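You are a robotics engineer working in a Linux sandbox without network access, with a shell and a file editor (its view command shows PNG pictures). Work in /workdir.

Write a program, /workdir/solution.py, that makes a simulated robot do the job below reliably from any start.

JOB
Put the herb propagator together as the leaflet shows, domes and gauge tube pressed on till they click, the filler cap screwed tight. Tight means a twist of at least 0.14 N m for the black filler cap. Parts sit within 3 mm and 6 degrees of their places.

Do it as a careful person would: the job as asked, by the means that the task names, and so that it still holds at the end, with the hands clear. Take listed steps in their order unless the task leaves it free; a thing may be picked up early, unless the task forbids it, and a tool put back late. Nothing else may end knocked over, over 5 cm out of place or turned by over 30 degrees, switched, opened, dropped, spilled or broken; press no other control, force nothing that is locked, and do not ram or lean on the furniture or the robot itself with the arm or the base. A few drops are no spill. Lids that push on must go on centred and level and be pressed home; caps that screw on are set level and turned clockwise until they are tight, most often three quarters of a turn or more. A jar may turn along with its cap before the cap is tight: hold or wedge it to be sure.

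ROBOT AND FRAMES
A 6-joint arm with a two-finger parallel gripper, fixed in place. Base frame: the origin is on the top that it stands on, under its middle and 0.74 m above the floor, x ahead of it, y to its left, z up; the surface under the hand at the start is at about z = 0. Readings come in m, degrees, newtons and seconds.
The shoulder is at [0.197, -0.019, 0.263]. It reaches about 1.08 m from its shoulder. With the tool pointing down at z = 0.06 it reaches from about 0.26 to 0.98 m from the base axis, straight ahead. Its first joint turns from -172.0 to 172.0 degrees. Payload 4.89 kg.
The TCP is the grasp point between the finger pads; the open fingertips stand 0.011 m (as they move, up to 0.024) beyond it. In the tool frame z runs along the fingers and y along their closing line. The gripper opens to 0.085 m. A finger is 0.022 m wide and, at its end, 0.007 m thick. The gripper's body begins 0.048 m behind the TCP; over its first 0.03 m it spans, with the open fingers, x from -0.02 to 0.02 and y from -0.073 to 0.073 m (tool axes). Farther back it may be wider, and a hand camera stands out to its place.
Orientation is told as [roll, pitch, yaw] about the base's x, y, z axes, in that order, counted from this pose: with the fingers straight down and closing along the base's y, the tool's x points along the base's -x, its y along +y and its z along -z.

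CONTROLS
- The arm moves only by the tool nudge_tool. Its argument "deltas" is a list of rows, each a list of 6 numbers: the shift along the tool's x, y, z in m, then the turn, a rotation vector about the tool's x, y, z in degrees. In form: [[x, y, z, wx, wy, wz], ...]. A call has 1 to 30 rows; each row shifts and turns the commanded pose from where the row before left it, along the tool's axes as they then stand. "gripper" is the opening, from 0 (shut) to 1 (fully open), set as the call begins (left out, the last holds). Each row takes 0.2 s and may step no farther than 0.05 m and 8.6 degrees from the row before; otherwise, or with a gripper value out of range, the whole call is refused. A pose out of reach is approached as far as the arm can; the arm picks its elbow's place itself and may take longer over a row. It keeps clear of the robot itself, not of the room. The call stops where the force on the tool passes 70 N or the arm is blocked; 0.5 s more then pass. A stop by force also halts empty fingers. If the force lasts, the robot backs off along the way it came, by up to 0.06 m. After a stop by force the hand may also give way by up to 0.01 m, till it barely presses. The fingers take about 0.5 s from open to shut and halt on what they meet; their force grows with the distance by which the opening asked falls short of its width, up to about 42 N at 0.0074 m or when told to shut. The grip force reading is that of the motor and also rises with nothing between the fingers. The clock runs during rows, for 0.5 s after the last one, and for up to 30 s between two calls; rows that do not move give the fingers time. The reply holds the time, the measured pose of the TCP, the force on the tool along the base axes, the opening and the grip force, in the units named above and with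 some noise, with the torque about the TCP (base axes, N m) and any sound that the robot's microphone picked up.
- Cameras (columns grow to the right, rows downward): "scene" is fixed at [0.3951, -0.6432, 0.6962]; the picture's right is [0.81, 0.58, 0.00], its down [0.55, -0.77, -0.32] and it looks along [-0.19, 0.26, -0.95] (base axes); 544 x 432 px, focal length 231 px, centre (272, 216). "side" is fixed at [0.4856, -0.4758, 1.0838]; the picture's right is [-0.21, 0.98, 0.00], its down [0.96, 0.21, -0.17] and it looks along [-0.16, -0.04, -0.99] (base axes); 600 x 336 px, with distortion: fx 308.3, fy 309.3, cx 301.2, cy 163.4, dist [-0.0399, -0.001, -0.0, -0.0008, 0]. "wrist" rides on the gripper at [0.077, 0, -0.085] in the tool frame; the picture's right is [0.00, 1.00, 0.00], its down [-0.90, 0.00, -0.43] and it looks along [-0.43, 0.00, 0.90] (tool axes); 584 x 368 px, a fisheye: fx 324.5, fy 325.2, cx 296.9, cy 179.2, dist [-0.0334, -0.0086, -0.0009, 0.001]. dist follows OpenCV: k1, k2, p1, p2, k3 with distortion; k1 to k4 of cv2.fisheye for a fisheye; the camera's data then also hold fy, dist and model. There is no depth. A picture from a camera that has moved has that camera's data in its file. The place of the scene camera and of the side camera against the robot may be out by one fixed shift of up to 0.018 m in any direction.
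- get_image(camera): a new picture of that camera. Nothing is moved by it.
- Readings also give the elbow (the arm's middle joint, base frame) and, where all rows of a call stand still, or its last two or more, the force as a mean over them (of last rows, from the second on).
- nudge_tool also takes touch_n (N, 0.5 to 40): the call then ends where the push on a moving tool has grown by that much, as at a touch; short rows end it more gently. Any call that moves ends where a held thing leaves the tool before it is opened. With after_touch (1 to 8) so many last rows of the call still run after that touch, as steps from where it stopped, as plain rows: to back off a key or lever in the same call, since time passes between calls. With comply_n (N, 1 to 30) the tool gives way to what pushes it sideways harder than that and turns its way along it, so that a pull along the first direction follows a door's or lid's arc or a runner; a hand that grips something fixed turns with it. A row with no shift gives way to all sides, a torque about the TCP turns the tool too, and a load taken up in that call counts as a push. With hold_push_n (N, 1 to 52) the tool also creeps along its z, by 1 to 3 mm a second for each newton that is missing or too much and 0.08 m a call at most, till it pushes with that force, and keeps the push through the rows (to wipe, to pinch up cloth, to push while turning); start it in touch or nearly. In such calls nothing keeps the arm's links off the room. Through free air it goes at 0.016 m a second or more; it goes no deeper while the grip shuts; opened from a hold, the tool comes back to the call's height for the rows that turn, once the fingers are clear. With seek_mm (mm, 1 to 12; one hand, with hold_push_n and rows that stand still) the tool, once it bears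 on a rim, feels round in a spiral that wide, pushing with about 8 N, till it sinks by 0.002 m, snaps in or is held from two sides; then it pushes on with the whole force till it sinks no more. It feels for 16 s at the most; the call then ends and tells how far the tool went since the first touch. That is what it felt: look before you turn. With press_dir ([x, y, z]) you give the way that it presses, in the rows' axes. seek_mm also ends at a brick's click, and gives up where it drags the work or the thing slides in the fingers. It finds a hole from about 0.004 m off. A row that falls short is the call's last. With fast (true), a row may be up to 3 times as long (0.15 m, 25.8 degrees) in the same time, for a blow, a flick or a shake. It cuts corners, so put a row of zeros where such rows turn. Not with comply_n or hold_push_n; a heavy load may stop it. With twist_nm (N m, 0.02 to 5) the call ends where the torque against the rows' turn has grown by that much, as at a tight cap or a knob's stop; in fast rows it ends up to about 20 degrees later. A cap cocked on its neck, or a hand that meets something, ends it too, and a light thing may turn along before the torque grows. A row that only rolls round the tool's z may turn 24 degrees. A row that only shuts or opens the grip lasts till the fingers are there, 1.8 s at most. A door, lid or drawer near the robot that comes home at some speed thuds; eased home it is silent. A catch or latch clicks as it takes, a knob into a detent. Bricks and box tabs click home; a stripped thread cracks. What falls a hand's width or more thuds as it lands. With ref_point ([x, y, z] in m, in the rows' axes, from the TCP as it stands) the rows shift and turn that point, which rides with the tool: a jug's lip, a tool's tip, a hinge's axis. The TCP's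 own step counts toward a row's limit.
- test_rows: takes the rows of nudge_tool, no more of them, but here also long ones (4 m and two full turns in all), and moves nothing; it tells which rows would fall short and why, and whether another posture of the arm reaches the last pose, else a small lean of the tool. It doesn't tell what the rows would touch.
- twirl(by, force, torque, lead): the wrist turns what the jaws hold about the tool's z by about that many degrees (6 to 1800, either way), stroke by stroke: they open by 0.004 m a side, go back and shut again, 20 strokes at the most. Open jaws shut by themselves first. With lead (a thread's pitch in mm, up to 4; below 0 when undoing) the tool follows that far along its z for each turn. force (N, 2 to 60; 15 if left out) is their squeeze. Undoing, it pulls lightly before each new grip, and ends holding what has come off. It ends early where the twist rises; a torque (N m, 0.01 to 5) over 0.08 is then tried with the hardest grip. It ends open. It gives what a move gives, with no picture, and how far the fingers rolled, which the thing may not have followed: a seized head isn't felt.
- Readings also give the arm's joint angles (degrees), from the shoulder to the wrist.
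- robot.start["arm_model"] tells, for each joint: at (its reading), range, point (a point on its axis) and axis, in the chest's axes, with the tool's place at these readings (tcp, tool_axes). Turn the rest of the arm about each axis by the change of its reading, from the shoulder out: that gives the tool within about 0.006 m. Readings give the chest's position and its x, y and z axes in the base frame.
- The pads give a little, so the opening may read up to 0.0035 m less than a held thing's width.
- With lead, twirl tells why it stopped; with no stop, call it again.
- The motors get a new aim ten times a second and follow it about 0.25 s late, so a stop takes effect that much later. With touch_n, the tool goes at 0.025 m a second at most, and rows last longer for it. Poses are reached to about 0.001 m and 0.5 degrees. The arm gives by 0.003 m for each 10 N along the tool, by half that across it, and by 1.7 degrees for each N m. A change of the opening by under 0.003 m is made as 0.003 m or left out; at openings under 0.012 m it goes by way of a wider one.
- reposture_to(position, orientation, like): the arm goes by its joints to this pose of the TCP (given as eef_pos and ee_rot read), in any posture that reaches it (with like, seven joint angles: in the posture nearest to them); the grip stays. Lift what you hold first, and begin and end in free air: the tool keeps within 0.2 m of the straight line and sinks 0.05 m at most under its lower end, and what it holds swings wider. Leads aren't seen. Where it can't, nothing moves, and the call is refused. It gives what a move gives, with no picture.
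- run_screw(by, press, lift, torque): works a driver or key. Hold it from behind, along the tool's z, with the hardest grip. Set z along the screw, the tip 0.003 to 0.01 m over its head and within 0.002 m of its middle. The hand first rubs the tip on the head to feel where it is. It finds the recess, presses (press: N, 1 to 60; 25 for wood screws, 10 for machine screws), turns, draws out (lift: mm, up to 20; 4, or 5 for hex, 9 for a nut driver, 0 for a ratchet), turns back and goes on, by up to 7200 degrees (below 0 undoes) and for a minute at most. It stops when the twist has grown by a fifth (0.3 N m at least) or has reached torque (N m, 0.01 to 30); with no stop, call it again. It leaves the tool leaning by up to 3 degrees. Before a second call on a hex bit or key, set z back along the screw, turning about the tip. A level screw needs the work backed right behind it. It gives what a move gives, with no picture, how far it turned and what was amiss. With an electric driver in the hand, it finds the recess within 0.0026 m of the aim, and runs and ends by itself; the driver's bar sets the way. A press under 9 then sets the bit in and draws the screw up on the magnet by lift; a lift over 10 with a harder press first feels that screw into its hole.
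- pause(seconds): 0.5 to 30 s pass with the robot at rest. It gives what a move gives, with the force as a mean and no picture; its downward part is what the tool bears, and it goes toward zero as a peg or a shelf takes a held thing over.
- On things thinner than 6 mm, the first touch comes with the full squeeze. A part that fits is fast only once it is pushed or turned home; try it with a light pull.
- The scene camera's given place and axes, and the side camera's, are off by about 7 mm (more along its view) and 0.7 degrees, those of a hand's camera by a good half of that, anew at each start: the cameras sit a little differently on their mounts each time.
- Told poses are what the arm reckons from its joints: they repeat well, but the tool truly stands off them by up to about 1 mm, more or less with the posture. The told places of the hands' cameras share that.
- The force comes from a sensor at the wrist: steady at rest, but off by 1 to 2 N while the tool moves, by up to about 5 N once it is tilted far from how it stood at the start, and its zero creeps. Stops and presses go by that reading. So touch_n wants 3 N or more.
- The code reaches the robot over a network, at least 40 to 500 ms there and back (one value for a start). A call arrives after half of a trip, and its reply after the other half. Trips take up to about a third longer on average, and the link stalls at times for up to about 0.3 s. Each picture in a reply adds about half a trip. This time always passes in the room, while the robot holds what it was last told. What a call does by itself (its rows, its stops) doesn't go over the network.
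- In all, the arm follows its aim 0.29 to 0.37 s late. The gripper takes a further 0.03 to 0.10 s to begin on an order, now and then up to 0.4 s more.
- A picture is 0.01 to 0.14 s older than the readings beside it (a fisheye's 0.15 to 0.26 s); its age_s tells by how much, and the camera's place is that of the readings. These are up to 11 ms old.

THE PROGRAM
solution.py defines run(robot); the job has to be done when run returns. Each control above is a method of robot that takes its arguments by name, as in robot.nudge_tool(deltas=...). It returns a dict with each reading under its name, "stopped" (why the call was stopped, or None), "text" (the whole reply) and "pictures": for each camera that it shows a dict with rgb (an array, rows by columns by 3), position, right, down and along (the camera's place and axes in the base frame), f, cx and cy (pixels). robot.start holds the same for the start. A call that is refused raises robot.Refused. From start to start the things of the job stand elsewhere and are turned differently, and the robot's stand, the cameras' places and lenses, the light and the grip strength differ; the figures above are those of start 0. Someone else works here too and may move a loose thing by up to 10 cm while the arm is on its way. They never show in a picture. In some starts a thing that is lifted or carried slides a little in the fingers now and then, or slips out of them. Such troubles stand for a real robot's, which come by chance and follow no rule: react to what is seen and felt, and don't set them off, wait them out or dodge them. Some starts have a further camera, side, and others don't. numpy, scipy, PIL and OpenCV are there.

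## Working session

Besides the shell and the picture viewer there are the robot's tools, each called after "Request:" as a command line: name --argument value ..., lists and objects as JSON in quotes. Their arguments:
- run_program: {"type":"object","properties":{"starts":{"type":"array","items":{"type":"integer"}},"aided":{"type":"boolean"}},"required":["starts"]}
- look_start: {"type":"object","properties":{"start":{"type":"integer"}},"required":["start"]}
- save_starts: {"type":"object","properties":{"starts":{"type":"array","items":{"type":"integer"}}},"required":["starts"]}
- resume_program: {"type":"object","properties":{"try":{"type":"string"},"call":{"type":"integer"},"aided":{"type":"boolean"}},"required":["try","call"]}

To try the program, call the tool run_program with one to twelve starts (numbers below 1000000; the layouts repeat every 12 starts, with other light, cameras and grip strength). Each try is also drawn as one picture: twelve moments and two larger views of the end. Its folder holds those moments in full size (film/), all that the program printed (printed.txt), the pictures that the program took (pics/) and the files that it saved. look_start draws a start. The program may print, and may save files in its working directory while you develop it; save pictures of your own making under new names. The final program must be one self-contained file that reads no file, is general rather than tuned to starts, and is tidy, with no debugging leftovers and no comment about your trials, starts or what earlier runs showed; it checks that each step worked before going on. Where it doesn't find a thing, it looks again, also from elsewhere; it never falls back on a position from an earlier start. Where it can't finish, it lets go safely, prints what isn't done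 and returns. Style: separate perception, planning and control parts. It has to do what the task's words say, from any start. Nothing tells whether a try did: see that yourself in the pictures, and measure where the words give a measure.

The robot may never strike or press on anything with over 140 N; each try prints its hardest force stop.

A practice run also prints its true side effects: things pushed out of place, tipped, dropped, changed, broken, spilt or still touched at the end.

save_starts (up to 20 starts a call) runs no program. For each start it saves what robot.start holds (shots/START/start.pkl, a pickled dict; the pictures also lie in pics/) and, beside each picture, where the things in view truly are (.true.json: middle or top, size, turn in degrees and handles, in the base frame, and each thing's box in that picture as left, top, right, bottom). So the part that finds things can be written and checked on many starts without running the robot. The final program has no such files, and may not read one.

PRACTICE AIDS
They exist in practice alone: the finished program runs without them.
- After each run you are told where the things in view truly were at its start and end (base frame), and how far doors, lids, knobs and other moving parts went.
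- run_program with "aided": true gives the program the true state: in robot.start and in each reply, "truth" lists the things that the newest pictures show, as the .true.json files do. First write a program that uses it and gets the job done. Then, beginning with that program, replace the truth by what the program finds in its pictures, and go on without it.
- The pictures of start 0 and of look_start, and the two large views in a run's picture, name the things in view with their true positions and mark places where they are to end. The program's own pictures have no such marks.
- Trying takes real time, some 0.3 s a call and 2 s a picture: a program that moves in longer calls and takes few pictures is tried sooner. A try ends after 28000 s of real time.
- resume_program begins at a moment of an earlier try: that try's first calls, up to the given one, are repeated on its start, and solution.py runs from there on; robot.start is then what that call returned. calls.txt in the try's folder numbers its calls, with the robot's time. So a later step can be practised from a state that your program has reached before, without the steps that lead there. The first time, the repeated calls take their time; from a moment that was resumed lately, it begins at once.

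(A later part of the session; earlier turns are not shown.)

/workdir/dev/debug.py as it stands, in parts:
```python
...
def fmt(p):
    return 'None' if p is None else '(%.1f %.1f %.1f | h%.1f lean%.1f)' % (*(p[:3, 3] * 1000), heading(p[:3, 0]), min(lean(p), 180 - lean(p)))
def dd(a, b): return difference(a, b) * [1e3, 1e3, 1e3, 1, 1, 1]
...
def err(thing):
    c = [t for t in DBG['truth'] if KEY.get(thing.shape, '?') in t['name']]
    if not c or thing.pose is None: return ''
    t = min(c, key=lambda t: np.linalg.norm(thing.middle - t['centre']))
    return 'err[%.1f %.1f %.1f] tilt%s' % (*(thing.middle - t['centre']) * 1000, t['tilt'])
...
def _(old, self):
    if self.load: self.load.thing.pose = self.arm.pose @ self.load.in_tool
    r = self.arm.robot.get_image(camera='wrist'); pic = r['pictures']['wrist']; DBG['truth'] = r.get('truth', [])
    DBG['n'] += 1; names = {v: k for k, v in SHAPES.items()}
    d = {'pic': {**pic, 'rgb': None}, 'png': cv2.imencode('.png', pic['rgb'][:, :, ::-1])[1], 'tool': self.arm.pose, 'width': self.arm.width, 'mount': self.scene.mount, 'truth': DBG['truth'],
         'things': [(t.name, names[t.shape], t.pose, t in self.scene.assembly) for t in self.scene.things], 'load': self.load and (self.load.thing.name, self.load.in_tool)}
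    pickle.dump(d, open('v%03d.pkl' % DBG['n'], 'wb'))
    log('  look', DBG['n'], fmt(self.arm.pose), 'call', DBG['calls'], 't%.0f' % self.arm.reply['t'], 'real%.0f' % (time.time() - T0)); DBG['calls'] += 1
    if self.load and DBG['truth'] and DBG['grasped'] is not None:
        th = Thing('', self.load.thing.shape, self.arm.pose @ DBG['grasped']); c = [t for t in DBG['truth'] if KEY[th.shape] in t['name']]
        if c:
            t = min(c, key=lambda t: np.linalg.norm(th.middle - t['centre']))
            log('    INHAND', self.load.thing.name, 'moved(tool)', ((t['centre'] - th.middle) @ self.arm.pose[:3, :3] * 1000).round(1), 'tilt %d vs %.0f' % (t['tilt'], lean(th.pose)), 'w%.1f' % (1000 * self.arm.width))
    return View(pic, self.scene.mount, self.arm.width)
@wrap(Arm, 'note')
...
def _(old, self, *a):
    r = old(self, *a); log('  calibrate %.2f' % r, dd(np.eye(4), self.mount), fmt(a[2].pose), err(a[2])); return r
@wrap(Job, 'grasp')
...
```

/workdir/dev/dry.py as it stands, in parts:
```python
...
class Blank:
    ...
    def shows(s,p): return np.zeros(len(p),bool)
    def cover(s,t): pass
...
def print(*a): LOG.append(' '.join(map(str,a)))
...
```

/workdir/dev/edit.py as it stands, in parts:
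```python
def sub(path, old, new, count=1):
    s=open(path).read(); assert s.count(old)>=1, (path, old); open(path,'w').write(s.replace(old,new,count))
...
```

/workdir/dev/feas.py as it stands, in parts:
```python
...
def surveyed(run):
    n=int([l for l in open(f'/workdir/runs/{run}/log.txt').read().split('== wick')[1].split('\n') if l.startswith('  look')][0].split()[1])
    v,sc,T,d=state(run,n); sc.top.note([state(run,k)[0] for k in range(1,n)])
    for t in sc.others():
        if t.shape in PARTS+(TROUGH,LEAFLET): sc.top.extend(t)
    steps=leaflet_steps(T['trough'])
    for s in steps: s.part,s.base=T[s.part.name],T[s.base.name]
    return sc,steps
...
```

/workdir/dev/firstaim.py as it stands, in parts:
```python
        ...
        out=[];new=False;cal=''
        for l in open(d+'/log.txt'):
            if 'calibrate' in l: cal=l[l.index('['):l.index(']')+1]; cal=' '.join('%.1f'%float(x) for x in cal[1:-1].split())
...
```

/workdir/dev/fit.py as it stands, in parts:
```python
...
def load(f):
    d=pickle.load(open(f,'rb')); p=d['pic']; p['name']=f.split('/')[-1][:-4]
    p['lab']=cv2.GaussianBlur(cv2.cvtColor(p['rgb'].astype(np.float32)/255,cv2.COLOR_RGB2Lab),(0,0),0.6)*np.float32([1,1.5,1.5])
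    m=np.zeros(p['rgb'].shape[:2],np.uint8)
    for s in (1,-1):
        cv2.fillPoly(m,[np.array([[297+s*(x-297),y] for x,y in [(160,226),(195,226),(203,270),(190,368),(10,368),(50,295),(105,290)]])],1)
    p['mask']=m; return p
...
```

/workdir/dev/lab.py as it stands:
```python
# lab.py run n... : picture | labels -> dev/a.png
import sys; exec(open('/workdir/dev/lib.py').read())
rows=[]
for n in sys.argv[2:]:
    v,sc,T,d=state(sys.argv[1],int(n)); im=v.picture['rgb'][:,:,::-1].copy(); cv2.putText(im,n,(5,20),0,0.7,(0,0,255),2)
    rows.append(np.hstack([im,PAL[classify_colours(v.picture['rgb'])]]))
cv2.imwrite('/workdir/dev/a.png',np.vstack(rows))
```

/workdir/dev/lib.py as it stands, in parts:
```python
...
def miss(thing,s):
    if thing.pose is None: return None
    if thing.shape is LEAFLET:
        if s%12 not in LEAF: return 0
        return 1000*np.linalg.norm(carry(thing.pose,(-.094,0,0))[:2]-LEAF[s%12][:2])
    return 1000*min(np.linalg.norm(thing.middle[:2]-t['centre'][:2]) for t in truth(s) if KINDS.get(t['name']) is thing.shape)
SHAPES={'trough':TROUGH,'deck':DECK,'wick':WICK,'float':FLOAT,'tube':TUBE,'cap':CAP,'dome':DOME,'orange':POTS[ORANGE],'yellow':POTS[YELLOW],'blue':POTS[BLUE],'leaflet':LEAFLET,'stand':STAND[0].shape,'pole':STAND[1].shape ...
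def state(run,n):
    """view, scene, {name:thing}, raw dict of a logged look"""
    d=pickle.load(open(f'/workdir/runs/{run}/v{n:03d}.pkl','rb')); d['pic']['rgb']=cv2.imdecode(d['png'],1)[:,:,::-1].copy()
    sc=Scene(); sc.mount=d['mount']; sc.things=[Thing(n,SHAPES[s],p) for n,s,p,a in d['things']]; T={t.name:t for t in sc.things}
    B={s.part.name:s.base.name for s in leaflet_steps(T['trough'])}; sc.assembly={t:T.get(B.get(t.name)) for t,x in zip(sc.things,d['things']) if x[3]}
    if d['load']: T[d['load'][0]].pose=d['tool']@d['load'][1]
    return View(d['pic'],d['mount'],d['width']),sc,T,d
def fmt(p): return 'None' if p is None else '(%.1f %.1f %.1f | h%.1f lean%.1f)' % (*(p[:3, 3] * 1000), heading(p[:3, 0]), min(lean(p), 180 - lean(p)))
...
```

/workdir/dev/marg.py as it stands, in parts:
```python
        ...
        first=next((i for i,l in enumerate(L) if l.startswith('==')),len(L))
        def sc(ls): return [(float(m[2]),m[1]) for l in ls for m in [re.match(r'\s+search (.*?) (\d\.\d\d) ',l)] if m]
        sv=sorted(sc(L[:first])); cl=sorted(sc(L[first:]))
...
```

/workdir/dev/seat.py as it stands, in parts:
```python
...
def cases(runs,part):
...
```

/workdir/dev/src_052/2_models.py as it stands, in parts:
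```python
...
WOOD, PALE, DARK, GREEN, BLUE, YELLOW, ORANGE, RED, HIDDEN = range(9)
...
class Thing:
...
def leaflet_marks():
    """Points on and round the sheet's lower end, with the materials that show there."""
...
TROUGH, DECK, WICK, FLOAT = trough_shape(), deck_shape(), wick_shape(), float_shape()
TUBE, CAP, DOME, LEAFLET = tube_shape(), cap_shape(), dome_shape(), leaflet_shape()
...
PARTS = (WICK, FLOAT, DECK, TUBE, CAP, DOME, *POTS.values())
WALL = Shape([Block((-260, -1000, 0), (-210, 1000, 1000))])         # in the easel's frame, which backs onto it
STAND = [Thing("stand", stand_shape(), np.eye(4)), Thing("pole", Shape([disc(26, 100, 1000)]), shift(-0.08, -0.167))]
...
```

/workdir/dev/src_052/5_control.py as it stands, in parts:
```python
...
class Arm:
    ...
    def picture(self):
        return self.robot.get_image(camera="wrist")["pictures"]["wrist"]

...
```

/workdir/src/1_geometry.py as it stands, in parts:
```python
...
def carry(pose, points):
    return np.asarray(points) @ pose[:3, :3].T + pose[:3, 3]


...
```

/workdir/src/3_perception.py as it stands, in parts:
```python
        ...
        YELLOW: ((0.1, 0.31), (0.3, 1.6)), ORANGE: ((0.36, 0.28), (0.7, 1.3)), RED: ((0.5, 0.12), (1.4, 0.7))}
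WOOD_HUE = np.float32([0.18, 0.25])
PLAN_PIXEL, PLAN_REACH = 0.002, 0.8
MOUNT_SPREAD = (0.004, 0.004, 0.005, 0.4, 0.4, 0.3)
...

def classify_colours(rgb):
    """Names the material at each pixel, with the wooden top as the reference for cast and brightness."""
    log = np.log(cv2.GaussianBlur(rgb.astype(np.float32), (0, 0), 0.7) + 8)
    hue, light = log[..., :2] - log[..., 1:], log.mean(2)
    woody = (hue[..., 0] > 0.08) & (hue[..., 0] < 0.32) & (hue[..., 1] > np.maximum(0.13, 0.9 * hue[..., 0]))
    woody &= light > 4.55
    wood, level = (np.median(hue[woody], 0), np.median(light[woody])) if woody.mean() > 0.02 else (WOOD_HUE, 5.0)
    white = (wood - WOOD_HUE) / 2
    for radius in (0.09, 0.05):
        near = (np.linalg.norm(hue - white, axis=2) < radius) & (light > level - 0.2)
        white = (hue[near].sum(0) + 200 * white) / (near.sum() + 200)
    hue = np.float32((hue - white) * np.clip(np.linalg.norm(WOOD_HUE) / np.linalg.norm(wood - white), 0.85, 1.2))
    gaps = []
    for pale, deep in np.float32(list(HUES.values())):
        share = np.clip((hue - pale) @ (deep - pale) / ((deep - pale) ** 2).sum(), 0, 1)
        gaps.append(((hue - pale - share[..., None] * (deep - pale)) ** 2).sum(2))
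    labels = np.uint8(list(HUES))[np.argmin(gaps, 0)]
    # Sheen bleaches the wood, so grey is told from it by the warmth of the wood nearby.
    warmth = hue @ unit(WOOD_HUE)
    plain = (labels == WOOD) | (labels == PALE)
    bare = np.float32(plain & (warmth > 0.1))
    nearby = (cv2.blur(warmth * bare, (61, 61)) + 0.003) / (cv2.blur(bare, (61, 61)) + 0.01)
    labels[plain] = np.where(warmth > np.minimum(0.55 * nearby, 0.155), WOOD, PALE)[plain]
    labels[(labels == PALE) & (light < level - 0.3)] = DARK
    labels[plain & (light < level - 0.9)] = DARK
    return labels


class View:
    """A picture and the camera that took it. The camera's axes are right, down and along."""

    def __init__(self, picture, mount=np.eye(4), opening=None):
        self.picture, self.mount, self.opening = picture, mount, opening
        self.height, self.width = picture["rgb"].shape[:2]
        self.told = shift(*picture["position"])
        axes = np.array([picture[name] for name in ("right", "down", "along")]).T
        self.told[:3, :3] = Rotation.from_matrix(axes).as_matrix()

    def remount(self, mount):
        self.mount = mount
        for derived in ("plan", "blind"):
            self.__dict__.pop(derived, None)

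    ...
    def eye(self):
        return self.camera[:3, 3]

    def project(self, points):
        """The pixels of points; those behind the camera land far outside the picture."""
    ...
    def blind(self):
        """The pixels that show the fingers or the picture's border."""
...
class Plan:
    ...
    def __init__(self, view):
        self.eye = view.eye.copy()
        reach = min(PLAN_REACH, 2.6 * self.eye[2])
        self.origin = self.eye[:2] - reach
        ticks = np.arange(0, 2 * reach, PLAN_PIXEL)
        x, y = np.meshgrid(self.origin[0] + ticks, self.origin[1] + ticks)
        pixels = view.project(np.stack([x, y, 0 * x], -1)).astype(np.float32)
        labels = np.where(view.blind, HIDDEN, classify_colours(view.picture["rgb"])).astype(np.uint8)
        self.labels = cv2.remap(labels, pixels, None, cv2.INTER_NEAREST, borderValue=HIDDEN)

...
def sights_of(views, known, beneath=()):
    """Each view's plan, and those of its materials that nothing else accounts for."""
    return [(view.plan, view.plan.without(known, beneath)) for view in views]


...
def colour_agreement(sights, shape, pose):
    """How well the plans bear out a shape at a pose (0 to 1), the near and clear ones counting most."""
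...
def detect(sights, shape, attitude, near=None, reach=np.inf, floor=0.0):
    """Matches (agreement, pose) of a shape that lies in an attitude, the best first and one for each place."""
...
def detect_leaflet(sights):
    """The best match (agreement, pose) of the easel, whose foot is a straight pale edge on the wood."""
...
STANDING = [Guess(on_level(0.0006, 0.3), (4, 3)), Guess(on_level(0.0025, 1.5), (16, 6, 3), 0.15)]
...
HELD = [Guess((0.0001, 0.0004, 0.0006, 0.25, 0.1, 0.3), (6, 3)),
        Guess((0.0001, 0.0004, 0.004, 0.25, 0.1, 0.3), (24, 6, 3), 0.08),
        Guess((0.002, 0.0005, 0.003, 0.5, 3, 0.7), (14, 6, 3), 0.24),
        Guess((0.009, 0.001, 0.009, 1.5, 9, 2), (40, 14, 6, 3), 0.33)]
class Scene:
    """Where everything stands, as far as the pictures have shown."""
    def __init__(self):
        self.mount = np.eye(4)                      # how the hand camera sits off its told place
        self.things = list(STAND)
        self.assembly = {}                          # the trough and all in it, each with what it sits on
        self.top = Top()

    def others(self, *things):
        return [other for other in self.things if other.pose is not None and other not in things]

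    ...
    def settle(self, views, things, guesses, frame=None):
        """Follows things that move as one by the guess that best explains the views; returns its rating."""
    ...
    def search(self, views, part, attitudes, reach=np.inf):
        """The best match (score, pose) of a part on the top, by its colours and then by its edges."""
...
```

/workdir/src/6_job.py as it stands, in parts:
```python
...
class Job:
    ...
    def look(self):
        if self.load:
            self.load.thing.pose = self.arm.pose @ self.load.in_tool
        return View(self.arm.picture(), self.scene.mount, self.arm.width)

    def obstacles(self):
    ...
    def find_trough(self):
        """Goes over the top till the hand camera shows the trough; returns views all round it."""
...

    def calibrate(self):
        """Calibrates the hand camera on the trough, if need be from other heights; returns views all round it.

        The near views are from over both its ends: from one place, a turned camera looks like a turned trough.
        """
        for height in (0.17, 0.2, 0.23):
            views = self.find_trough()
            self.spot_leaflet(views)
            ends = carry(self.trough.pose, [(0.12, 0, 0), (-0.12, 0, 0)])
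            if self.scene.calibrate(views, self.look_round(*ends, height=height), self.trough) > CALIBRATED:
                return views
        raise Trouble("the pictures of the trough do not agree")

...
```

View /workdir/dev/a.png

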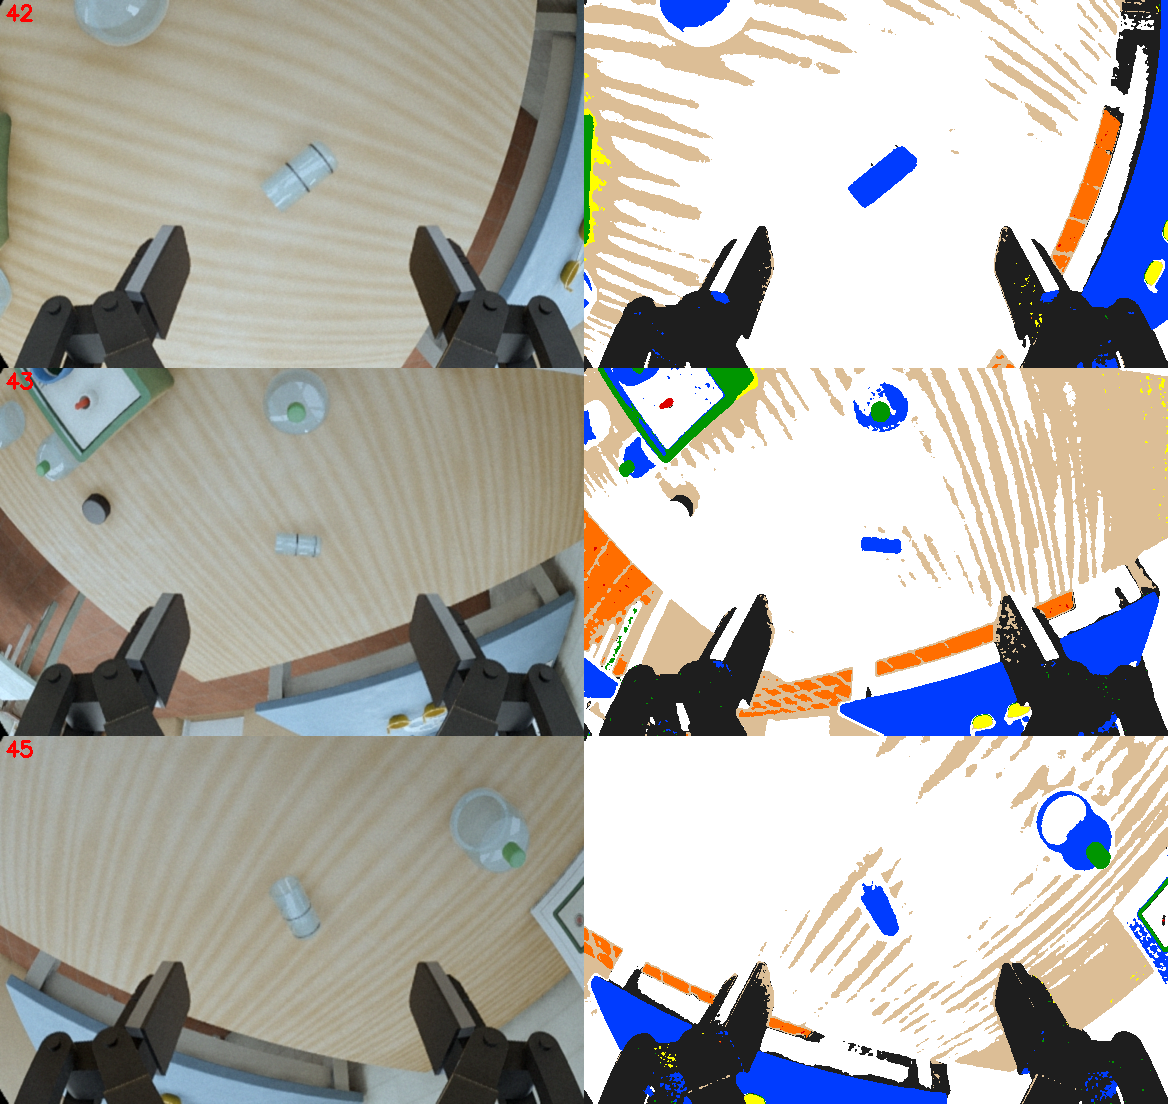

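```bash
cd /workdir
cat > dev/wb.py <<'E'
import sys; exec(open('/workdir/dev/lib.py').read())
def logs(rgb):
    log = np.log(cv2.GaussianBlur(rgb.astype(np.float32), (0, 0), 0.7) + 8)
    return log[..., :2] - log[..., 1:], log.mean(2)
def old(rgb):
    hue,light=logs(rgb)
    woody = (hue[..., 0] > 0.08) & (hue[..., 0] < 0.32) & (hue[..., 1] > np.maximum(0.13, 0.9 * hue[..., 0]))
    woody &= light > 4.55
    wood, level = (np.median(hue[woody], 0), np.median(light[woody])) if woody.mean() > 0.02 else (WOOD_HUE, 5.0)
    white = (wood - WOOD_HUE) / 2
    for radius in (0.09, 0.05):
        near = (np.linalg.norm(hue - white, axis=2) < radius) & (light > level - 0.2)
        white = (hue[near].sum(0) + 200 * white) / (near.sum() + 200)
    return wood,level,white,woody.mean()
def true_wood(v,sc):
    "hue of table points that are surely bare wood"
    hue,light=logs(v.picture['rgb']); th=[t for t in sc.others() if t.shape not in (WALL,) and t not in STAND and t.name not in('stand','pole')]
    g=np.array(list(product(np.arange(-1.2,1.2,.01),np.arange(-1.2,1.2,.01),[0.0])))
    g=g[v.shows(g)&(np.linalg.norm(g-v.eye,axis=1)<2.2*v.eye[2])]
    hull=cv2.convexHull(np.float32([carry(t.pose,t.shape.middle)[:2] for t in HULL]))
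    g=g[[cv2.pointPolygonTest(hull,(float(p[0]),float(p[1])),True)>-0.04 for p in g]]
    m=np.zeros(v.blind.shape,np.uint8)
    for t in sc.others():
        if t.shape is not WALL and t.name!='pole':
            o=v.project(carry(t.pose,t.shape.surface)).clip(-2000,2000)
            if t.name in('stand','leaflet'): o=o[abs(o).max(1)<1999]
            if len(o)>2 and (abs(o).max(1)<1999).all(): cv2.fillConvexPoly(m,cv2.convexHull(o.round().astype(np.int32)),1)
    c,r=v.project(g).round().astype(int).T; ok=cv2.dilate(m,np.ones((15,15)))[r,c]==0
    return hue[r[ok],c[ok]],light[r[ok],c[ok]]
if __name__=='__main__':
    run=sys.argv[1]; HULL=[t for t in state(run,21)[1].others() if t.shape in PARTS]
    for n in map(int,sys.argv[2:]):
        v,sc,T,d=state(run,n); w,l,wh,f=old(v.picture['rgb']); hue,light=logs(v.picture['rgb'])
        if n<21: sc=state(run,21)[1]
        tw,tl=true_wood(v,sc)
        fing=(v.blind>0)&(light<4.3)&(light>3.4); fing[:200]=0
        deck=T['pot deck'] if n>20 else [t for t in sc.things if t.name=='pot deck'][0]
        p=carry(deck.pose,[(x,y,.0056) for x in np.arange(-.13,.13,.01) for y in(-.036,.036)]); p=p[v.shows(p)]; c,r=v.project(p).round().astype(int).T
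        print(n,'woody %.2f'%f,'wood',w.round(2),'%.2f'%l,'white',wh.round(2),'| true wood',np.median(tw,0).round(2),'%.2f'%np.median(tl),'finger',np.median(hue[fing],0).round(2),'%.2f'%np.median(light[fing]),'deck',np.median(hue[r,c],0).round(2) if len(c)>8 else '')
E
python3 dev/wb.py 054_start134 1 2 3 4 5 7 21 26 33 42 43 44 45 46 50 2>&1 | grep -v Warn
```

```text
1 woody 0.11 wood [0.1  0.27] 4.82 white [-0.04  0.03] | true wood [0.05 0.17] 5.00 finger [-0.05 -0.02] 4.03 deck [-0.11 -0.05]
2 woody 0.05 wood [0.09 0.25] 4.87 white [-0.02  0.04] | true wood [0.03 0.12] 5.10 finger [-0.06 -0.04] 4.14 deck [-0.06  0.01]
3 woody 0.05 wood [0.1  0.26] 4.76 white [-0.03  0.03] | true wood [0.02 0.11] 5.13 finger [-0.02  0.01] 3.89 deck [-0.12 -0.05]
4 woody 0.12 wood [0.1  0.27] 4.82 white [-0.07  0.01] | true wood [0.05 0.15] 5.00 finger [-0.03  0.02] 4.01 deck [-0.1  -0.04]
5 woody 0.07 wood [0.1  0.27] 4.76 white [-0.04  0.03] | true wood [0.04 0.13] 5.00 finger [-0.02  0.04] 4.02 deck [-0.11 -0.03]
7 woody 0.03 wood [0.09 0.28] 4.68 white [-0.    0.06] | true wood [0.02 0.11] 5.11 finger [-0.04 -0.  ] 4.02 deck 
21 woody 0.29 wood [0.1  0.27] 4.85 white [-0.08 -0.03] | true wood [0.07 0.2 ] 4.93 finger [-0.01  0.04] 3.94 deck [-0.11 -0.06]
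26 woody 0.01 wood [0.18 0.25] 5.00 white [0.   0.07] | true wood [0.02 0.1 ] 5.08 finger [-0.09  0.03] 3.76 deck [-0.12 -0.06]
33 woody 0.01 wood [0.18 0.25] 5.00 white [0.   0.07] | true wood [-0.04  0.12] 5.05 finger [-0.06  0.02] 3.82 deck [-0.12 -0.06]
42 woody 0.01 wood [0.18 0.25] 5.00 white [0.01 0.07] | true wood [0.02 0.11] 5.17 finger [-0.02  0.01] 4.12 deck 
43 woody 0.02 wood [0.09 0.24] 4.86 white [-0.01  0.05] | true wood [0.01 0.08] 5.16 finger [-0.02  0.03] 4.04 deck [-0.12 -0.06]
44 woody 0.02 wood [0.18 0.25] 5.00 white [-0.    0.06] | true wood [0.02 0.1 ] 5.11 finger [-0.02  0.02] 3.93 deck 
45 woody 0.01 wood [0.18 0.25] 5.00 white [0.   0.07] | true wood [0.02 0.1 ] 5.07 finger [0.04 0.11] 3.83 deck 
46 woody 0.10 wood [0.1  0.27] 4.85 white [-0.07  0.  ] | true wood [0.04 0.14] 5.05 finger [-0.03  0.02] 4.06 deck [-0.11 -0.05]
50 woody 0.01 wood [0.18 0.25] 5.00 white [0.01 0.08] | true wood [0.03 0.13] 5.04 finger [-0.05 -0.02] 4.03 deck 
```

```bash
cd /workdir; cat > dev/wb2.py <<'E'
import sys; a=sys.argv; sys.argv=a[:1]; exec(open('/workdir/dev/wb.py').read().split("if __name__")[0])
out={}; seen=set()
for d in sorted(glob.glob('/workdir/runs/0[2-9]*_start*')):
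    run=d.split('/')[-1]; s=int(run.split('start')[-1])
    if s in seen or not os.path.exists(d+'/v025.pkl') or not os.path.exists(d+'/log.txt'): continue
    L=open(d+'/log.txt').read()
    if 'calibrate' not in L or '== wick' not in L: continue
    n0=int([l for l in L.split('== wick')[0].split('\n') if l.startswith('  look')][-1].split()[1])
    k=int([l for l in L.split('calibrate')[0].split('\n') if l.startswith('  look')][-1].split()[1])
    try: _,sc,T,_=state(run,n0+1)
    except Exception as e: continue
    if T['pot deck'].pose is None: continue
    seen.add(s); dk=[]; lf=[]
    for n in range(k-7,k+1):
        v=state(run,n)[0]; v.remount(sc.mount); hue,light=logs(v.picture['rgb'])
        for acc,p in((dk,carry(T['pot deck'].pose,[(x,y,.0056) for x in np.arange(-.13,.13,.005) for y in(-.036,.036)])),(lf,carry(T['leaflet'].pose,leaflet_marks()[0][0]) if 'leaflet' in T else np.zeros((0,3)))):
            p=p[v.shows(p)]; c,r=v.project(p).round().astype(int).T; acc+=list(hue[r,c])
    out[s]=(run,k,np.median(dk,0),np.median(lf,0) if len(lf)>5 else np.full(2,np.nan))
pickle.dump(out,open('/workdir/dev/whites.pkl','wb'))
D=np.array([o[2] for o in out.values()]); F=np.array([o[3] for o in out.values()])
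print(len(D),'deck mean',D.mean(0),'sd',D.std(0),'min',D.min(0),'max',D.max(0),'corr',np.corrcoef(D.T)[0,1]); print('leaf-deck',np.nanmean(F-D,0),np.nanstd(F-D,0))
S=sorted(out,key=lambda s:out[s][2].sum()); print([(s,*out[s][2].round(2).tolist()) for s in S[:6]+S[-6:]])
# picture of pooled histograms
ims=[]
for s in S[:4]+S[len(S)//2:len(S)//2+4]+S[-4:]:
    run,k,dk,lf=out[s]; H=np.zeros((90,90))
    for n in range(k-7,k-3):
        v=state(run,n)[0]; hue,light=logs(v.picture['rgb']); m=(light>np.median(light)-0.15)&(v.blind==0)
        H+=np.histogram2d(hue[m][:,1],hue[m][:,0],90,[[-.3,.6],[-.4,.5]])[0]
    im=cv2.applyColorMap(np.uint8(np.clip(np.log1p(H)/np.log1p(H.max()),0,1)*255),cv2.COLORMAP_INFERNO); im=cv2.resize(im,None,fx=3,fy=3,interpolation=0)
    for p,c in((dk,(0,255,0)),(lf,(255,255,0)),((0,0),(255,255,255))):
        if np.isfinite(p[0]): cv2.drawMarker(im,(int((p[0]+.4)*300),int((p[1]+.3)*300)),c,cv2.MARKER_CROSS,8)
    cv2.putText(im,str(s),(5,20),0,.6,(255,255,255),1); ims.append(im)
cv2.imwrite('/workdir/dev/a.png',np.vstack([np.hstack(ims[i:i+4]) for i in(0,4,8)]))
E
python3 dev/wb2.py 2>&1 | tail -5
```

```text
98 deck mean [0.0069 0.0252] sd [0.0306 0.0244] min [-0.1173 -0.0542] max [0.099  0.0883] corr 0.7852254321686165
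leaf-deck [0.0291 0.0244] [0.009  0.0124]
[(134, -0.11999999731779099, -0.05000000074505806), (73, -0.05000000074505806, -0.019999999552965164), (25, -0.03999999910593033, -0.009999999776482582), (109, -0.05000000074505806, -0.009999999776482582), (0, -0.03999999910593033, -0.009999999776482582), (100, -0.03999999910593033, -0.009999999776482582), (41, 0.05999999865889549, 0.05000000074505806), (98, 0.05999999865889549, 0.07000000029802322), (96, 0.07999999821186066, 0.05999999865889549), (119, 0.07000000029802322, 0.07000000029802322), (140, 0.10000000149011612, 0.05000000074505806), (112, 0.07999999821186066, 0.09000000357627869)]
```

View /workdir/dev/a.png

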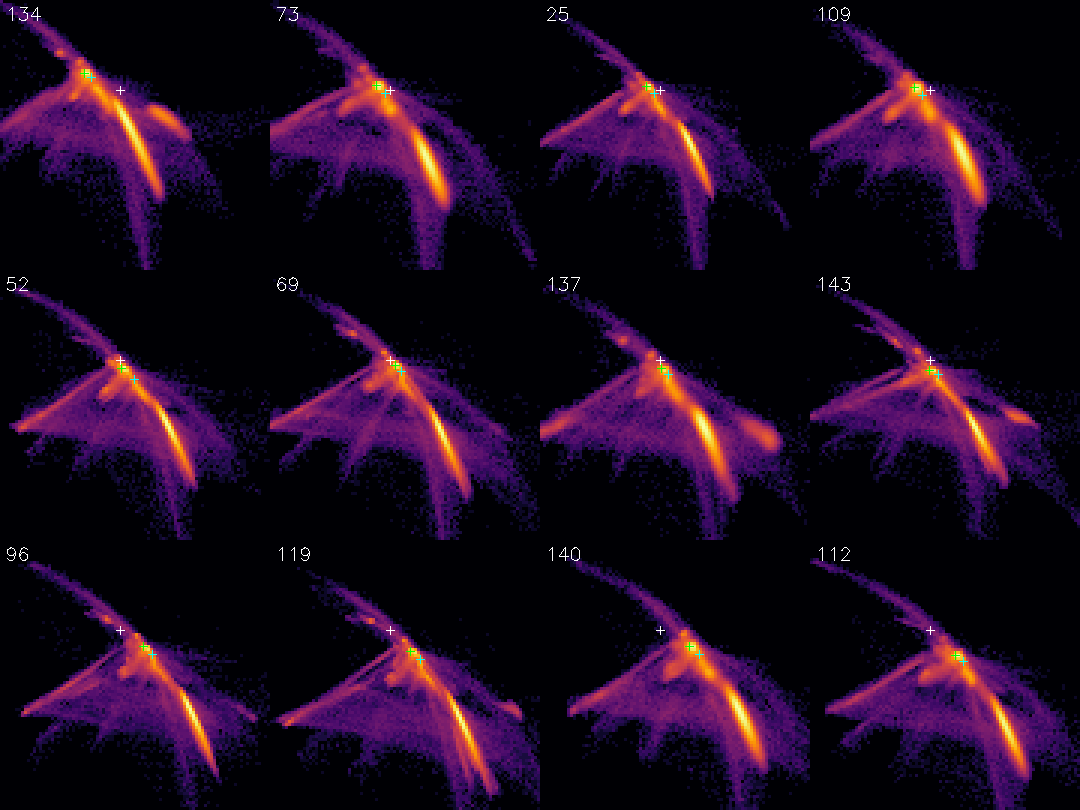

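```bash
cd /workdir; cat > dev/wb3.py <<'E'
import sys; a=sys.argv; sys.argv=a[:1]; exec(open('/workdir/dev/wb.py').read().split("if __name__")[0])
def find_white(pictures, step=0.005):
    edges = np.arange(-0.7, 0.7, step)
    hues = np.concatenate([hue[light > np.median(light) - 0.3] for hue, light in map(logs, pictures)])
    density = cv2.GaussianBlur(np.histogram2d(*hues.T, [edges, edges])[0] / len(hues), (0, 0), 0.012 / step)
    whites = np.array(list(product(np.arange(-0.22, 0.22, step), repeat=2)))
    likelihood = -0.5 * (whites ** 2).sum(1) / 0.1 ** 2
    for line in ([(0, 0)] * 2, ((0.135, 0.18), (0.2, 0.33)), ((-0.12, 0.08), (-0.33, 0.19))):
        cells = ((whites[:, None] + np.linspace(*line, 8) - edges[0]) / step).astype(int)
        likelihood += np.log(density[cells[..., 0], cells[..., 1]].mean(1) + 1e-5)
    return whites[likelihood.argmax()]
if __name__=='__main__':
    out=pickle.load(open('/workdir/dev/whites.pkl','rb')); E=[];O=[];ONE=[];rng=np.random.default_rng(0);C=[]
    for s,(run,k,dk,lf) in out.items():
        P=[state(run,n)[0].picture['rgb'] for n in range(k-7,k-3)]
        t=time.time(); w=find_white(P); t=time.time()-t; E.append(w-dk); O+=[old(p)[2]-dk for p in P]; ONE+=[find_white([p])-dk for p in P[:2]]
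        c=rng.uniform(-.13,.13,2); g=np.exp([c[0],0,-c[1]]); g=g/g.max()
        C.append(find_white([np.uint8(np.clip((p+8.)*g-8,0,255)) for p in P])-dk-c)
        if abs(E[-1]).max()>.025 or abs(C[-1]).max()>.035: print(s,E[-1].round(3),C[-1].round(3),(c+dk).round(2))
    for n,x in(('pooled',E),('old',O),('single',ONE),('recast',C)): x=np.array(x); print(n,x.mean(0).round(3),x.std(0).round(3),abs(x).max(0).round(3))
    print(t)
E
OMP_NUM_THREADS=1 python3 dev/wb3.py
```

```text
pooled [ 0.006 -0.003] [0.004 0.005] [0.018 0.015]
old [0.009 0.011] [0.01  0.013] [0.094 0.098]
single [0.008 0.002] [0.01  0.019] [0.042 0.066]
recast [ 0.006 -0.003] [0.005 0.006] [0.019 0.015]
0.08859014511108398
```

```bash
cd /workdir; cp -r src dev/src_054; PYTHONPATH=dev python3 - <<'E'
from edit import *
s=open(P).read()
a=s.index("def classify_colours(rgb):"); b=s.index("    gaps = []\n    for pale, deep")
s=s[:a]+'''def hue_and_light(rgb):
    log = np.log(cv2.GaussianBlur(rgb.astype(np.float32), (0, 0), 0.7) + 8)
    return log[..., :2] - log[..., 1:], log.mean(2)


def find_cast(views, step=0.005):
    """A camera's colour cast: the shift of hue that lays the commonest materials onto what its views show."""
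    bins, casts = np.arange(-0.7, 0.7, step), np.array(list(product(np.arange(-0.22, 0.22, step), repeat=2)))
    pictures = [hue_and_light(view.picture["rgb"]) for view in views]
    hues = np.concatenate([hue[light > np.median(light) - 0.3] for hue, light in pictures])
    density = cv2.GaussianBlur(np.histogram2d(*hues.T, [bins, bins])[0] / len(hues), (0, 0), 0.012 / step)
    likelihood = -0.5 * (casts ** 2).sum(1) / 0.1 ** 2
    for line in COMMON_HUES.values():
        cells = ((casts[:, None] + np.linspace(*line, 8) - bins[0]) / step).astype(int)
        likelihood += np.log(density[cells[..., 0], cells[..., 1]].mean(1) + 1e-5)
    return casts[likelihood.argmax()]


def classify_colours(rgb, cast):
    """Names the material at each pixel, with the wooden top as the reference for saturation and brightness."""
    hue, light = hue_and_light(rgb)
    hue = hue - cast
    woody = (hue[..., 0] > 0.07) & (hue[..., 0] < 0.3) & (hue[..., 1] > np.maximum(0.1, 0.85 * hue[..., 0]))
    woody &= light > 4.55
    wood, level = (np.median(hue[woody], 0), np.median(light[woody])) if woody.mean() > 0.02 else (WOOD_HUE, 5.0)
    hue = np.float32(hue * np.clip(np.linalg.norm(WOOD_HUE) / np.linalg.norm(wood), 0.85, 1.2))
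'''+s[b:]
open(P,'w').write(s)
sub(P,"WOOD_HUE = np.float32([0.18, 0.25])\n","""COMMON_HUES = {WOOD: ((0.13, 0.165), (0.195, 0.315)), PALE: ((-0.005, -0.015),) * 2,
               GREEN: ((-0.125, 0.065), (-0.335, 0.175))}
WOOD_HUE = np.float32([0.18, 0.25])
""")
sub(P,'''    def __init__(self, picture, mount=np.eye(4), opening=None):
        self.picture, self.mount, self.opening = picture, mount, opening
''','''    def __init__(self, picture, mount=np.eye(4), opening=None, cast=None):
        self.picture, self.mount, self.opening = picture, mount, opening
        self.cast = find_cast([self]) if cast is None else cast
''')
sub(P,'classify_colours(view.picture["rgb"]))','classify_colours(view.picture["rgb"], view.cast))')
sub(P,'''        self.mount = np.eye(4)                      # how the hand camera sits off its told place
''','''        self.mount = np.eye(4)                      # how the hand camera sits off its told place
        self.cast = None                            # and how its colours are off
''')
sub(P,'''    def others(self, *things):
''','''    def view(self, picture, opening):
        return View(picture, self.mount, opening, self.cast)

    def balance(self, views):
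        """Finds the hand camera's colour cast from views round the trough; returns them corrected for it."""
        self.cast = find_cast(views)
        return [self.view(view.picture, view.opening) for view in views]

    def others(self, *things):
''')
sub(J,"        return View(self.arm.picture(), self.scene.mount, self.arm.width)\n","        return self.scene.view(self.arm.picture(), self.arm.width)\n")
sub(J,"            views = self.find_trough()\n            self.spot_leaflet","            views = self.scene.balance(self.find_trough())\n            self.spot_leaflet")
sub('/workdir/dev/debug.py',"    return View(pic, self.scene.mount, self.arm.width)","    return self.scene.view(pic, self.arm.width)")
sub('/workdir/dev/debug.py',"'mount': self.scene.mount,","'mount': self.scene.mount, 'cast': self.scene.cast,")
sub('/workdir/dev/debug.py',"log('  calibrate %.2f' % r, dd(np.eye(4), self.mount), fmt(a[2].pose), err(a[2]))","log('  calibrate %.2f' % r, dd(np.eye(4), self.mount), fmt(a[2].pose), err(a[2]), 'cast', self.cast)")
sub('/workdir/dev/lib.py',"    return View(d['pic'],d['mount'],d['width']),sc,T,d","    sc.cast=d.get('cast') if d.get('cast') is not None else CASTS.get(run,np.zeros(2))\n    return sc.view(d['pic'],d['width']),sc,T,d")
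sub('/workdir/dev/lib.py',"def state(run,n):","CASTS=pickle.load(open('/workdir/dev/casts.pkl','rb')) if os.path.exists('/workdir/dev/casts.pkl') else {}\ndef state(run,n):")
sub('/workdir/dev/lab.py',"classify_colours(v.picture['rgb'])","classify_colours(v.picture['rgb'],v.cast)")
E
grep -n "\.cast\b\|def cast" src/*.py | cut -c1-140
cat > dev/wb4.py <<'E'
import sys,re; exec(open('/workdir/dev/lib.py').read())
W=pickle.load(open('/workdir/dev/whites.pkl','rb'))
if not CASTS:
    for s,(run,k,dk,lf) in W.items(): CASTS[run]=find_cast([state(run,n)[0] for n in range(k-7,k-3)])
    pickle.dump(CASTS,open('/workdir/dev/casts.pkl','wb')); x=np.array([CASTS[r]-dk for r,k,dk,lf in W.values()]); print(x.mean(0),x.std(0)); sys.exit()
s=open('/workdir/dev/src_054/3_perception.py').read(); exec(s[s.index('def classify_colours'):s.index('class View')].replace('classify_colours','cc_old'))
new=classify_colours; V={'old':lambda rgb,c:cc_old(rgb),'new':new}
res=[]
for s,(run,k,dk,lf) in list(W.items())[int(sys.argv[1])::2]:
    L=open(f'/workdir/runs/{run}/log.txt').read().split('\n'); on=False; n=0; cases=[]
    for l in L:
        on|=l.startswith('==')
        if l.startswith('  look'): n=int(l.split()[1])
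        m=re.match(r'\s+search (.*?) (\d\.\d\d) ',l)
        if on and m and (float(m[2])>.55 or s==134 and n<46) and len(cases)<12: cases.append((n,m[1]))
    for n,name in cases:
        try: v,sc,T,d=state(run,n); pose=state(run,n+1)[2][name].pose
        except Exception: continue
        if pose is None or name=='trough': continue
        r=[]
        for key,f in V.items():
            classify_colours=f; v.remount(v.mount); r.append(colour_agreement(sights_of([v],sc.others(T[name])),T[name].shape,pose))
        res.append((s,n,name,*r))
pickle.dump(res,open(f'/tmp/wb4_{sys.argv[1]}.pkl','wb'))
E
rm -f dev/casts.pkl; export OMP_NUM_THREADS=1; python3 dev/wb4.py; (python3 dev/wb4.py 0 & python3 dev/wb4.py 1; wait)
cat > dev/wb5.py <<'E'
import pickle,numpy as np
R=pickle.load(open('/tmp/wb4_0.pkl','rb'))+pickle.load(open('/tmp/wb4_1.pkl','rb'))
for k in('wick','float','deck','tube','cap','orange pot','yellow pot','blue pot','dome'):
    x=np.array([r[3:] for r in R if k in r[2] and (k=='dome' or 'dome' not in r[2]) and r[0]!=134])
    print(k,len(x),*[np.percentile(c,[0,5,50]).round(2) for c in x.T])
print([(r[1],r[2][:5],*np.round(r[3:],2).tolist()) for r in R if r[0]==134])
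print([(r[0],r[1],r[2][:6],*np.round(r[3:],2).tolist()) for r in sorted(R,key=lambda r:r[-1]-r[3])[:6]])
E
python3 dev/wb5.py
```

```text
src/3_perception.py:67:        self.cast = find_cast([self]) if cast is None else cast
src/3_perception.py:143:        labels = np.where(view.blind, HIDDEN, classify_colours(view.picture["rgb"], view.cast)).astype(np.uint8)
src/3_perception.py:146:    def cast(self, points):
src/3_perception.py:153:        return cv2.remap(labels, np.float32(self.cast(points)), None, cv2.INTER_NEAREST, borderValue=HIDDEN)
src/3_perception.py:164:                yield cv2.convexHull(self.cast(carry(thing.pose, solid.corners)).round().astype(np.int32)), colours
src/3_perception.py:195:    hulls = [plan.cast(corners) / stride for corners, _ in pieces]
src/3_perception.py:566:        self.cast = None                            # and how its colours are off
src/3_perception.py:572:        return View(picture, self.mount, opening, self.cast)
src/3_perception.py:576:        self.cast = find_cast(views)
[0.0113 0.0121] [0.0044 0.0052]
wick 160 [0.51 0.63 0.85] [0.51 0.63 0.86]
float 130 [0.66 0.79 0.91] [0.65 0.79 0.91]
deck 117 [0.   0.56 0.61] [0.   0.56 0.61]
tube 185 [0.63 0.78 0.87] [0.69 0.81 0.88]
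cap 100 [0.   0.67 0.87] [0.   0.73 0.88]
orange pot 96 [0.49 0.64 0.84] [0.48 0.69 0.84]
yellow pot 88 [0.44 0.6  0.84] [0.53 0.68 0.81]
blue pot 89 [0.64 0.74 0.84] [0.65 0.78 0.83]
dome 147 [0.79 0.9  0.94] [0.89 0.92 0.94]
[(21, 'wick ', 0.9, 0.91), (28, 'float', 0.59, 0.88), (35, 'pot d', 0.55, 0.59), (42, 'gauge', 0.04, 0.87), (43, 'gauge', 0.08, 0.86), (44, 'gauge', 0.11, 0.85), (49, 'gauge', 0.0, 0.0), (64, 'gauge', 0.0, 0.0), (75, 'gauge', 0.0, 0.0), (86, 'gauge', 0.0, 0.0), (97, 'gauge', 0.0, 0.0)]
[(53, 56, 'yellow', 0.84, 0.73), (40, 58, 'yellow', 0.87, 0.76), (41, 57, 'yellow', 0.81, 0.73), (72, 57, 'yellow', 0.85, 0.76), (83, 64, 'orange', 0.63, 0.54), (104, 63, 'yellow', 0.81, 0.72)]
```

```bash
cd /workdir; python3 - <<'E'
import re
for f in ('src/3_perception.py','dev/debug.py','dev/lib.py','dev/lab.py','dev/wb4.py'):
    s=open(f).read()
    s=s.replace('find_cast','find_tint').replace('casts =','tints =').replace('(casts ** 2)','(tints ** 2)').replace('casts[','tints[').replace('rgb, cast)','rgb, tint)').replace('hue - cast','hue - tint').replace('cast=None','tint=None').replace('if cast is None else cast','if tint is None else tint')
    s=re.sub(r'\b(self|view|sc|v|scene)\.cast\b(?!\()',r'\1.tint',s).replace("'cast'","'tint'")
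    open(f,'w').write(s)
E
grep -n -i "tint\|cast" src/*.py | cut -c1-150
cat > dev/camstat.py <<'E'
import sys,re; exec(open('/workdir/dev/lib.py').read())
W=pickle.load(open('/workdir/dev/whites.pkl','rb')); R={}
for s,(run,k,dk,lf) in W.items():
    r=[]
    for n in range(k-7,k+1):
        v=state(run,n)[0]; rgb=v.picture['rgb']; hue,light=hue_and_light(rgb); lab=classify_colours(rgb,v.tint); w=lab==WOOD; g=rgb[...,1].astype(np.float32)
        flat=cv2.erode(np.uint8(lab==GREEN),np.ones((7,7)))>0
        noise=1.48*np.median(abs(cv2.filter2D(g,-1,np.float32([[1,-2,1],[-2,4,-2],[1,-2,1]])/6))[flat])
        gm=lambda x:np.hypot(cv2.Sobel(x,-1,1,0),cv2.Sobel(x,-1,0,1)); a,b=gm(g),gm(cv2.GaussianBlur(g,(0,0),2)); m=(b>np.percentile(b,99))&(a==cv2.dilate(a,np.ones((1,3))))
        r.append((np.median(light[w]),np.linalg.norm(np.median(hue[w],0)-v.tint),noise,np.median(a[m]/b[m])))
    R[s]=np.median(r,0)
X=np.array(list(R.values())); print('level sat noise sharp'); print(np.percentile(X,[0,2,10,50,90,98,100],axis=0).round(2))
print([list(R)[i] for i in X.argmin(0)],[list(R)[i] for i in X.argmax(0)])
E
OMP_NUM_THREADS=1 python3 dev/camstat.py
```

```text
src/3_perception.py:25:def find_tint(views, step=0.005):
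src/3_perception.py:26:    """A camera's colour cast: the shift of hue that lays the commonest materials onto what its views show."""
src/3_perception.py:27:    bins, tints = np.arange(-0.7, 0.7, step), np.array(list(product(np.arange(-0.22, 0.22, step), repeat=2)))
src/3_perception.py:31:    likelihood = -0.5 * (tints ** 2).sum(1) / 0.1 ** 2
src/3_perception.py:33:        cells = ((tints[:, None] + np.linspace(*line, 8) - bins[0]) / step).astype(int)
src/3_perception.py:35:    return tints[likelihood.argmax()]
src/3_perception.py:38:def classify_colours(rgb, tint):
src/3_perception.py:41:    hue = hue - tint
src/3_perception.py:65:    def __init__(self, picture, mount=np.eye(4), opening=None, tint=None):
src/3_perception.py:67:        self.tint = find_tint([self]) if tint is None else tint
src/3_perception.py:134:    """A picture's materials, cast onto the table top as seen from the camera."""
src/3_perception.py:143:        labels = np.where(view.blind, HIDDEN, classify_colours(view.picture["rgb"], view.tint)).astype(np.uint8)
src/3_perception.py:146:    def cast(self, points):
src/3_perception.py:153:        return cv2.remap(labels, np.float32(self.cast(points)), None, cv2.INTER_NEAREST, borderValue=HIDDEN)
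src/3_perception.py:164:                yield cv2.convexHull(self.cast(carry(thing.pose, solid.corners)).round().astype(np.int32)), colours
src/3_perception.py:195:    hulls = [plan.cast(corners) / stride for corners, _ in pieces]
src/3_perception.py:566:        self.tint = None                            # and how its colours are off
src/3_perception.py:572:        return View(picture, self.mount, opening, self.tint)
src/3_perception.py:575:        """Finds the hand camera's colour cast from views round the trough; returns them corrected for it."""
src/3_perception.py:576:        self.tint = find_tint(views)
level sat noise sharp
[[4.77 0.19 0.49 1.86]
 [4.8  0.2  0.49 1.88]
 [4.88 0.22 0.49 1.97]
 [4.98 0.27 0.74 2.34]
 [5.08 0.31 1.23 2.67]
 [5.12 0.33 1.36 2.76]
 [5.17 0.33 1.48 2.79]]
[53, 57, 54, 23] [57, 133, 59, 96]
```

```bash
cd /workdir; cat > dev/stress.py <<'E'
import sys,re; exec(open('/workdir/dev/lib.py').read())
W=pickle.load(open('/workdir/dev/whites.pkl','rb')); rng=np.random.default_rng(0)
def spoil(rgb,gain=1,sat=1,blur=0,noise=0,tint=(0,0),gamma=1):
    x=rgb.astype(np.float32)
    if blur: x=cv2.GaussianBlur(x,(0,0),blur)
    m=x.mean(2,keepdims=True); x=(m+(x-m)*sat)*gain*np.exp(np.array([tint[0],0,-tint[1]])-(tint[0]-tint[1])/3)
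    x=150*(np.maximum(x,0)/150)**gamma
    return np.uint8(np.clip(x+rng.normal(size=x.shape)*noise,0,255))
CASES=[(53,{}),(53,dict(gain=.7)),(53,dict(gain=.55)),(57,{}),(57,dict(gain=1.25)),(57,dict(sat=.75)),(133,dict(sat=1.25)),(23,dict(blur=1.0)),(59,dict(noise=5)),(140,dict(tint=(.06,.08))),(134,dict(tint=(-.03,-.06))),(57,dict(tint=(.1,-.1))),(57,dict(gamma=.75)),(133,dict(gamma=1.3))]
for s,kw in [CASES[int(i)] for i in sys.argv[1:]]:
    run,k,dk,lf=W[s]; tint=[None]
    def S(n):
        v,sc,T,d=state(run,n); v.picture['rgb']=spoil(v.picture['rgb'],**kw); sc.tint=tint[0]; return sc.view(v.picture,v.opening),sc,T,d
    sc=Scene(); far=[S(n)[0] for n in range(k-7,k-3)]; m=detect(sights_of(far,STAND),TROUGH,np.eye(4)); far=sc.balance(far); tint[0]=sc.tint
    tr=Thing('trough',TROUGH,m[0][1]); sc.things.append(tr); a,p=detect_leaflet(sights_of(far,sc.others()))
    cal=sc.calibrate(far,[S(n)[0] for n in range(k-3,k+1)],tr)
    L=open(f'/workdir/runs/{run}/log.txt').read().split('\n'); on=False; n=0; cases=[]; aims=[]
    for l in L:
        on|=l.startswith('==')
        if l.startswith('  look'): n=int(l.split()[1])
        q=re.match(r'\s+search (.*?) (\d\.\d\d) ',l)
        if on and q and q[1]!='trough' and (float(q[2])>.55) and q[1] not in dict(cases) and not(s==134 and n>45): cases.append((q[1],n))
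        if l.startswith('    fit trough') and n not in aims: aims.append(n)
    out=[]
    for name,n in cases:
        v,c,T,d=S(n); sco,pose=c.search([v],T[name],[np.eye(4)]+(T[name].shape.rests if T[name].shape is TUBE else []),.13)
        out.append((sco,name[:4]))
    fits=[]
    for n in aims[::3]:
        v,c,T,d=S(n)
        if d['load']: h=T[d['load'][0]]; fits.append((c.settle([v],[h],HELD[:1]),h.name[:4])); v.cover(h)
        fits.append((c.settle([v],list(c.assembly),STANDING),'trou'))
    f=lambda x:' '.join('%s%.2f'%(b,a) for a,b in sorted(x)[:4])
    print(s,kw,'trough %.2f leaf %.2f/%.0fmm cal %.2f'%(m[0][0],a,miss(Thing('',LEAFLET,p),s),cal),'| close',f(out),'| fits',f(fits),flush=True)
E
export OMP_NUM_THREADS=1; (python3 dev/stress.py 0 1 2 3 4 5 12 2>&1 | tail -9 > /tmp/s0 & python3 dev/stress.py 6 7 8 9 10 11 13 2>&1 | tail -9 > /tmp/s1; wait); cat /tmp/s0 /tmp/s1
```

```text
53 {} trough 0.86 leaf 0.67/0mm cal 0.98 | close yell0.71 wick0.73 pot 0.74 blue0.78 | fits pot 0.41 dome0.63 floa0.67 oran0.67
53 {'gain': 0.7} trough 0.86 leaf 0.50/0mm cal 0.98 | close wick0.59 yell0.68 pot 0.76 blue0.78 | fits pot 0.42 floa0.59 oran0.63 dome0.66
53 {'gain': 0.55} trough 0.76 leaf 0.01/0mm cal 0.98 | close pot 0.50 wick0.52 dome0.54 dome0.54 | fits pot 0.41 oran0.60 dome0.62 floa0.64
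57 {} trough 0.85 leaf 0.73/3mm cal 0.99 | close yell0.76 pot 0.76 blue0.82 oran0.83 | fits dome0.64 dome0.64 dome0.68 yell0.74
57 {'gain': 1.25} trough 0.85 leaf 0.73/1mm cal 0.98 | close pot 0.76 yell0.78 blue0.82 oran0.84 | fits dome0.66 dome0.69 dome0.69 gaug0.76
57 {'sat': 0.75} trough 0.85 leaf 0.73/2mm cal 0.98 | close pot 0.72 yell0.76 wick0.79 oran0.80 | fits dome0.59 dome0.60 dome0.65 gaug0.73
57 {'gamma': 0.75} trough 0.84 leaf 0.73/1mm cal 0.98 | close wick0.70 pot 0.71 yell0.74 oran0.79 | fits dome0.55 dome0.57 dome0.63 gaug0.71
133 {'sat': 1.25} trough 0.87 leaf 0.62/2mm cal 0.99 | close oran0.70 yell0.75 wick0.75 blue0.80 | fits floa0.00 dome0.21 dome0.58 fill0.72
23 {'blur': 1.0} trough 0.86 leaf 0.73/4mm cal 0.94 | close blue0.74 pot 0.74 oran0.75 yell0.75 | fits floa0.44 dome0.45 trou0.62 dome0.66
59 {'noise': 5} trough 0.84 leaf 0.72/4mm cal 0.99 | close pot 0.77 wick0.78 oran0.83 blue0.84 | fits dome0.69 yell0.76 dome0.76 wick0.81
140 {'tint': (0.06, 0.08)} trough 0.85 leaf 0.62/1mm cal 0.99 | close blue0.72 wick0.73 pot 0.77 yell0.79 | fits gaug0.50 floa0.51 dome0.56 dome0.62
134 {'tint': (-0.03, -0.06)} trough 0.84 leaf 0.67/4mm cal 0.99 | close wick0.74 pot 0.76 floa0.88 | fits floa0.58 pot 0.80 trou0.93 trou0.94
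57 {'tint': (0.1, -0.1)} trough 0.85 leaf 0.73/3mm cal 0.99 | close yell0.75 pot 0.76 blue0.81 wick0.82 | fits dome0.64 dome0.65 dome0.68 yell0.74
133 {'gamma': 1.3} trough 0.88 leaf 0.62/3mm cal 0.99 | close wick0.78 oran0.78 pot 0.80 yell0.81 | fits floa0.00 dome0.22 dome0.59 trou0.75
```

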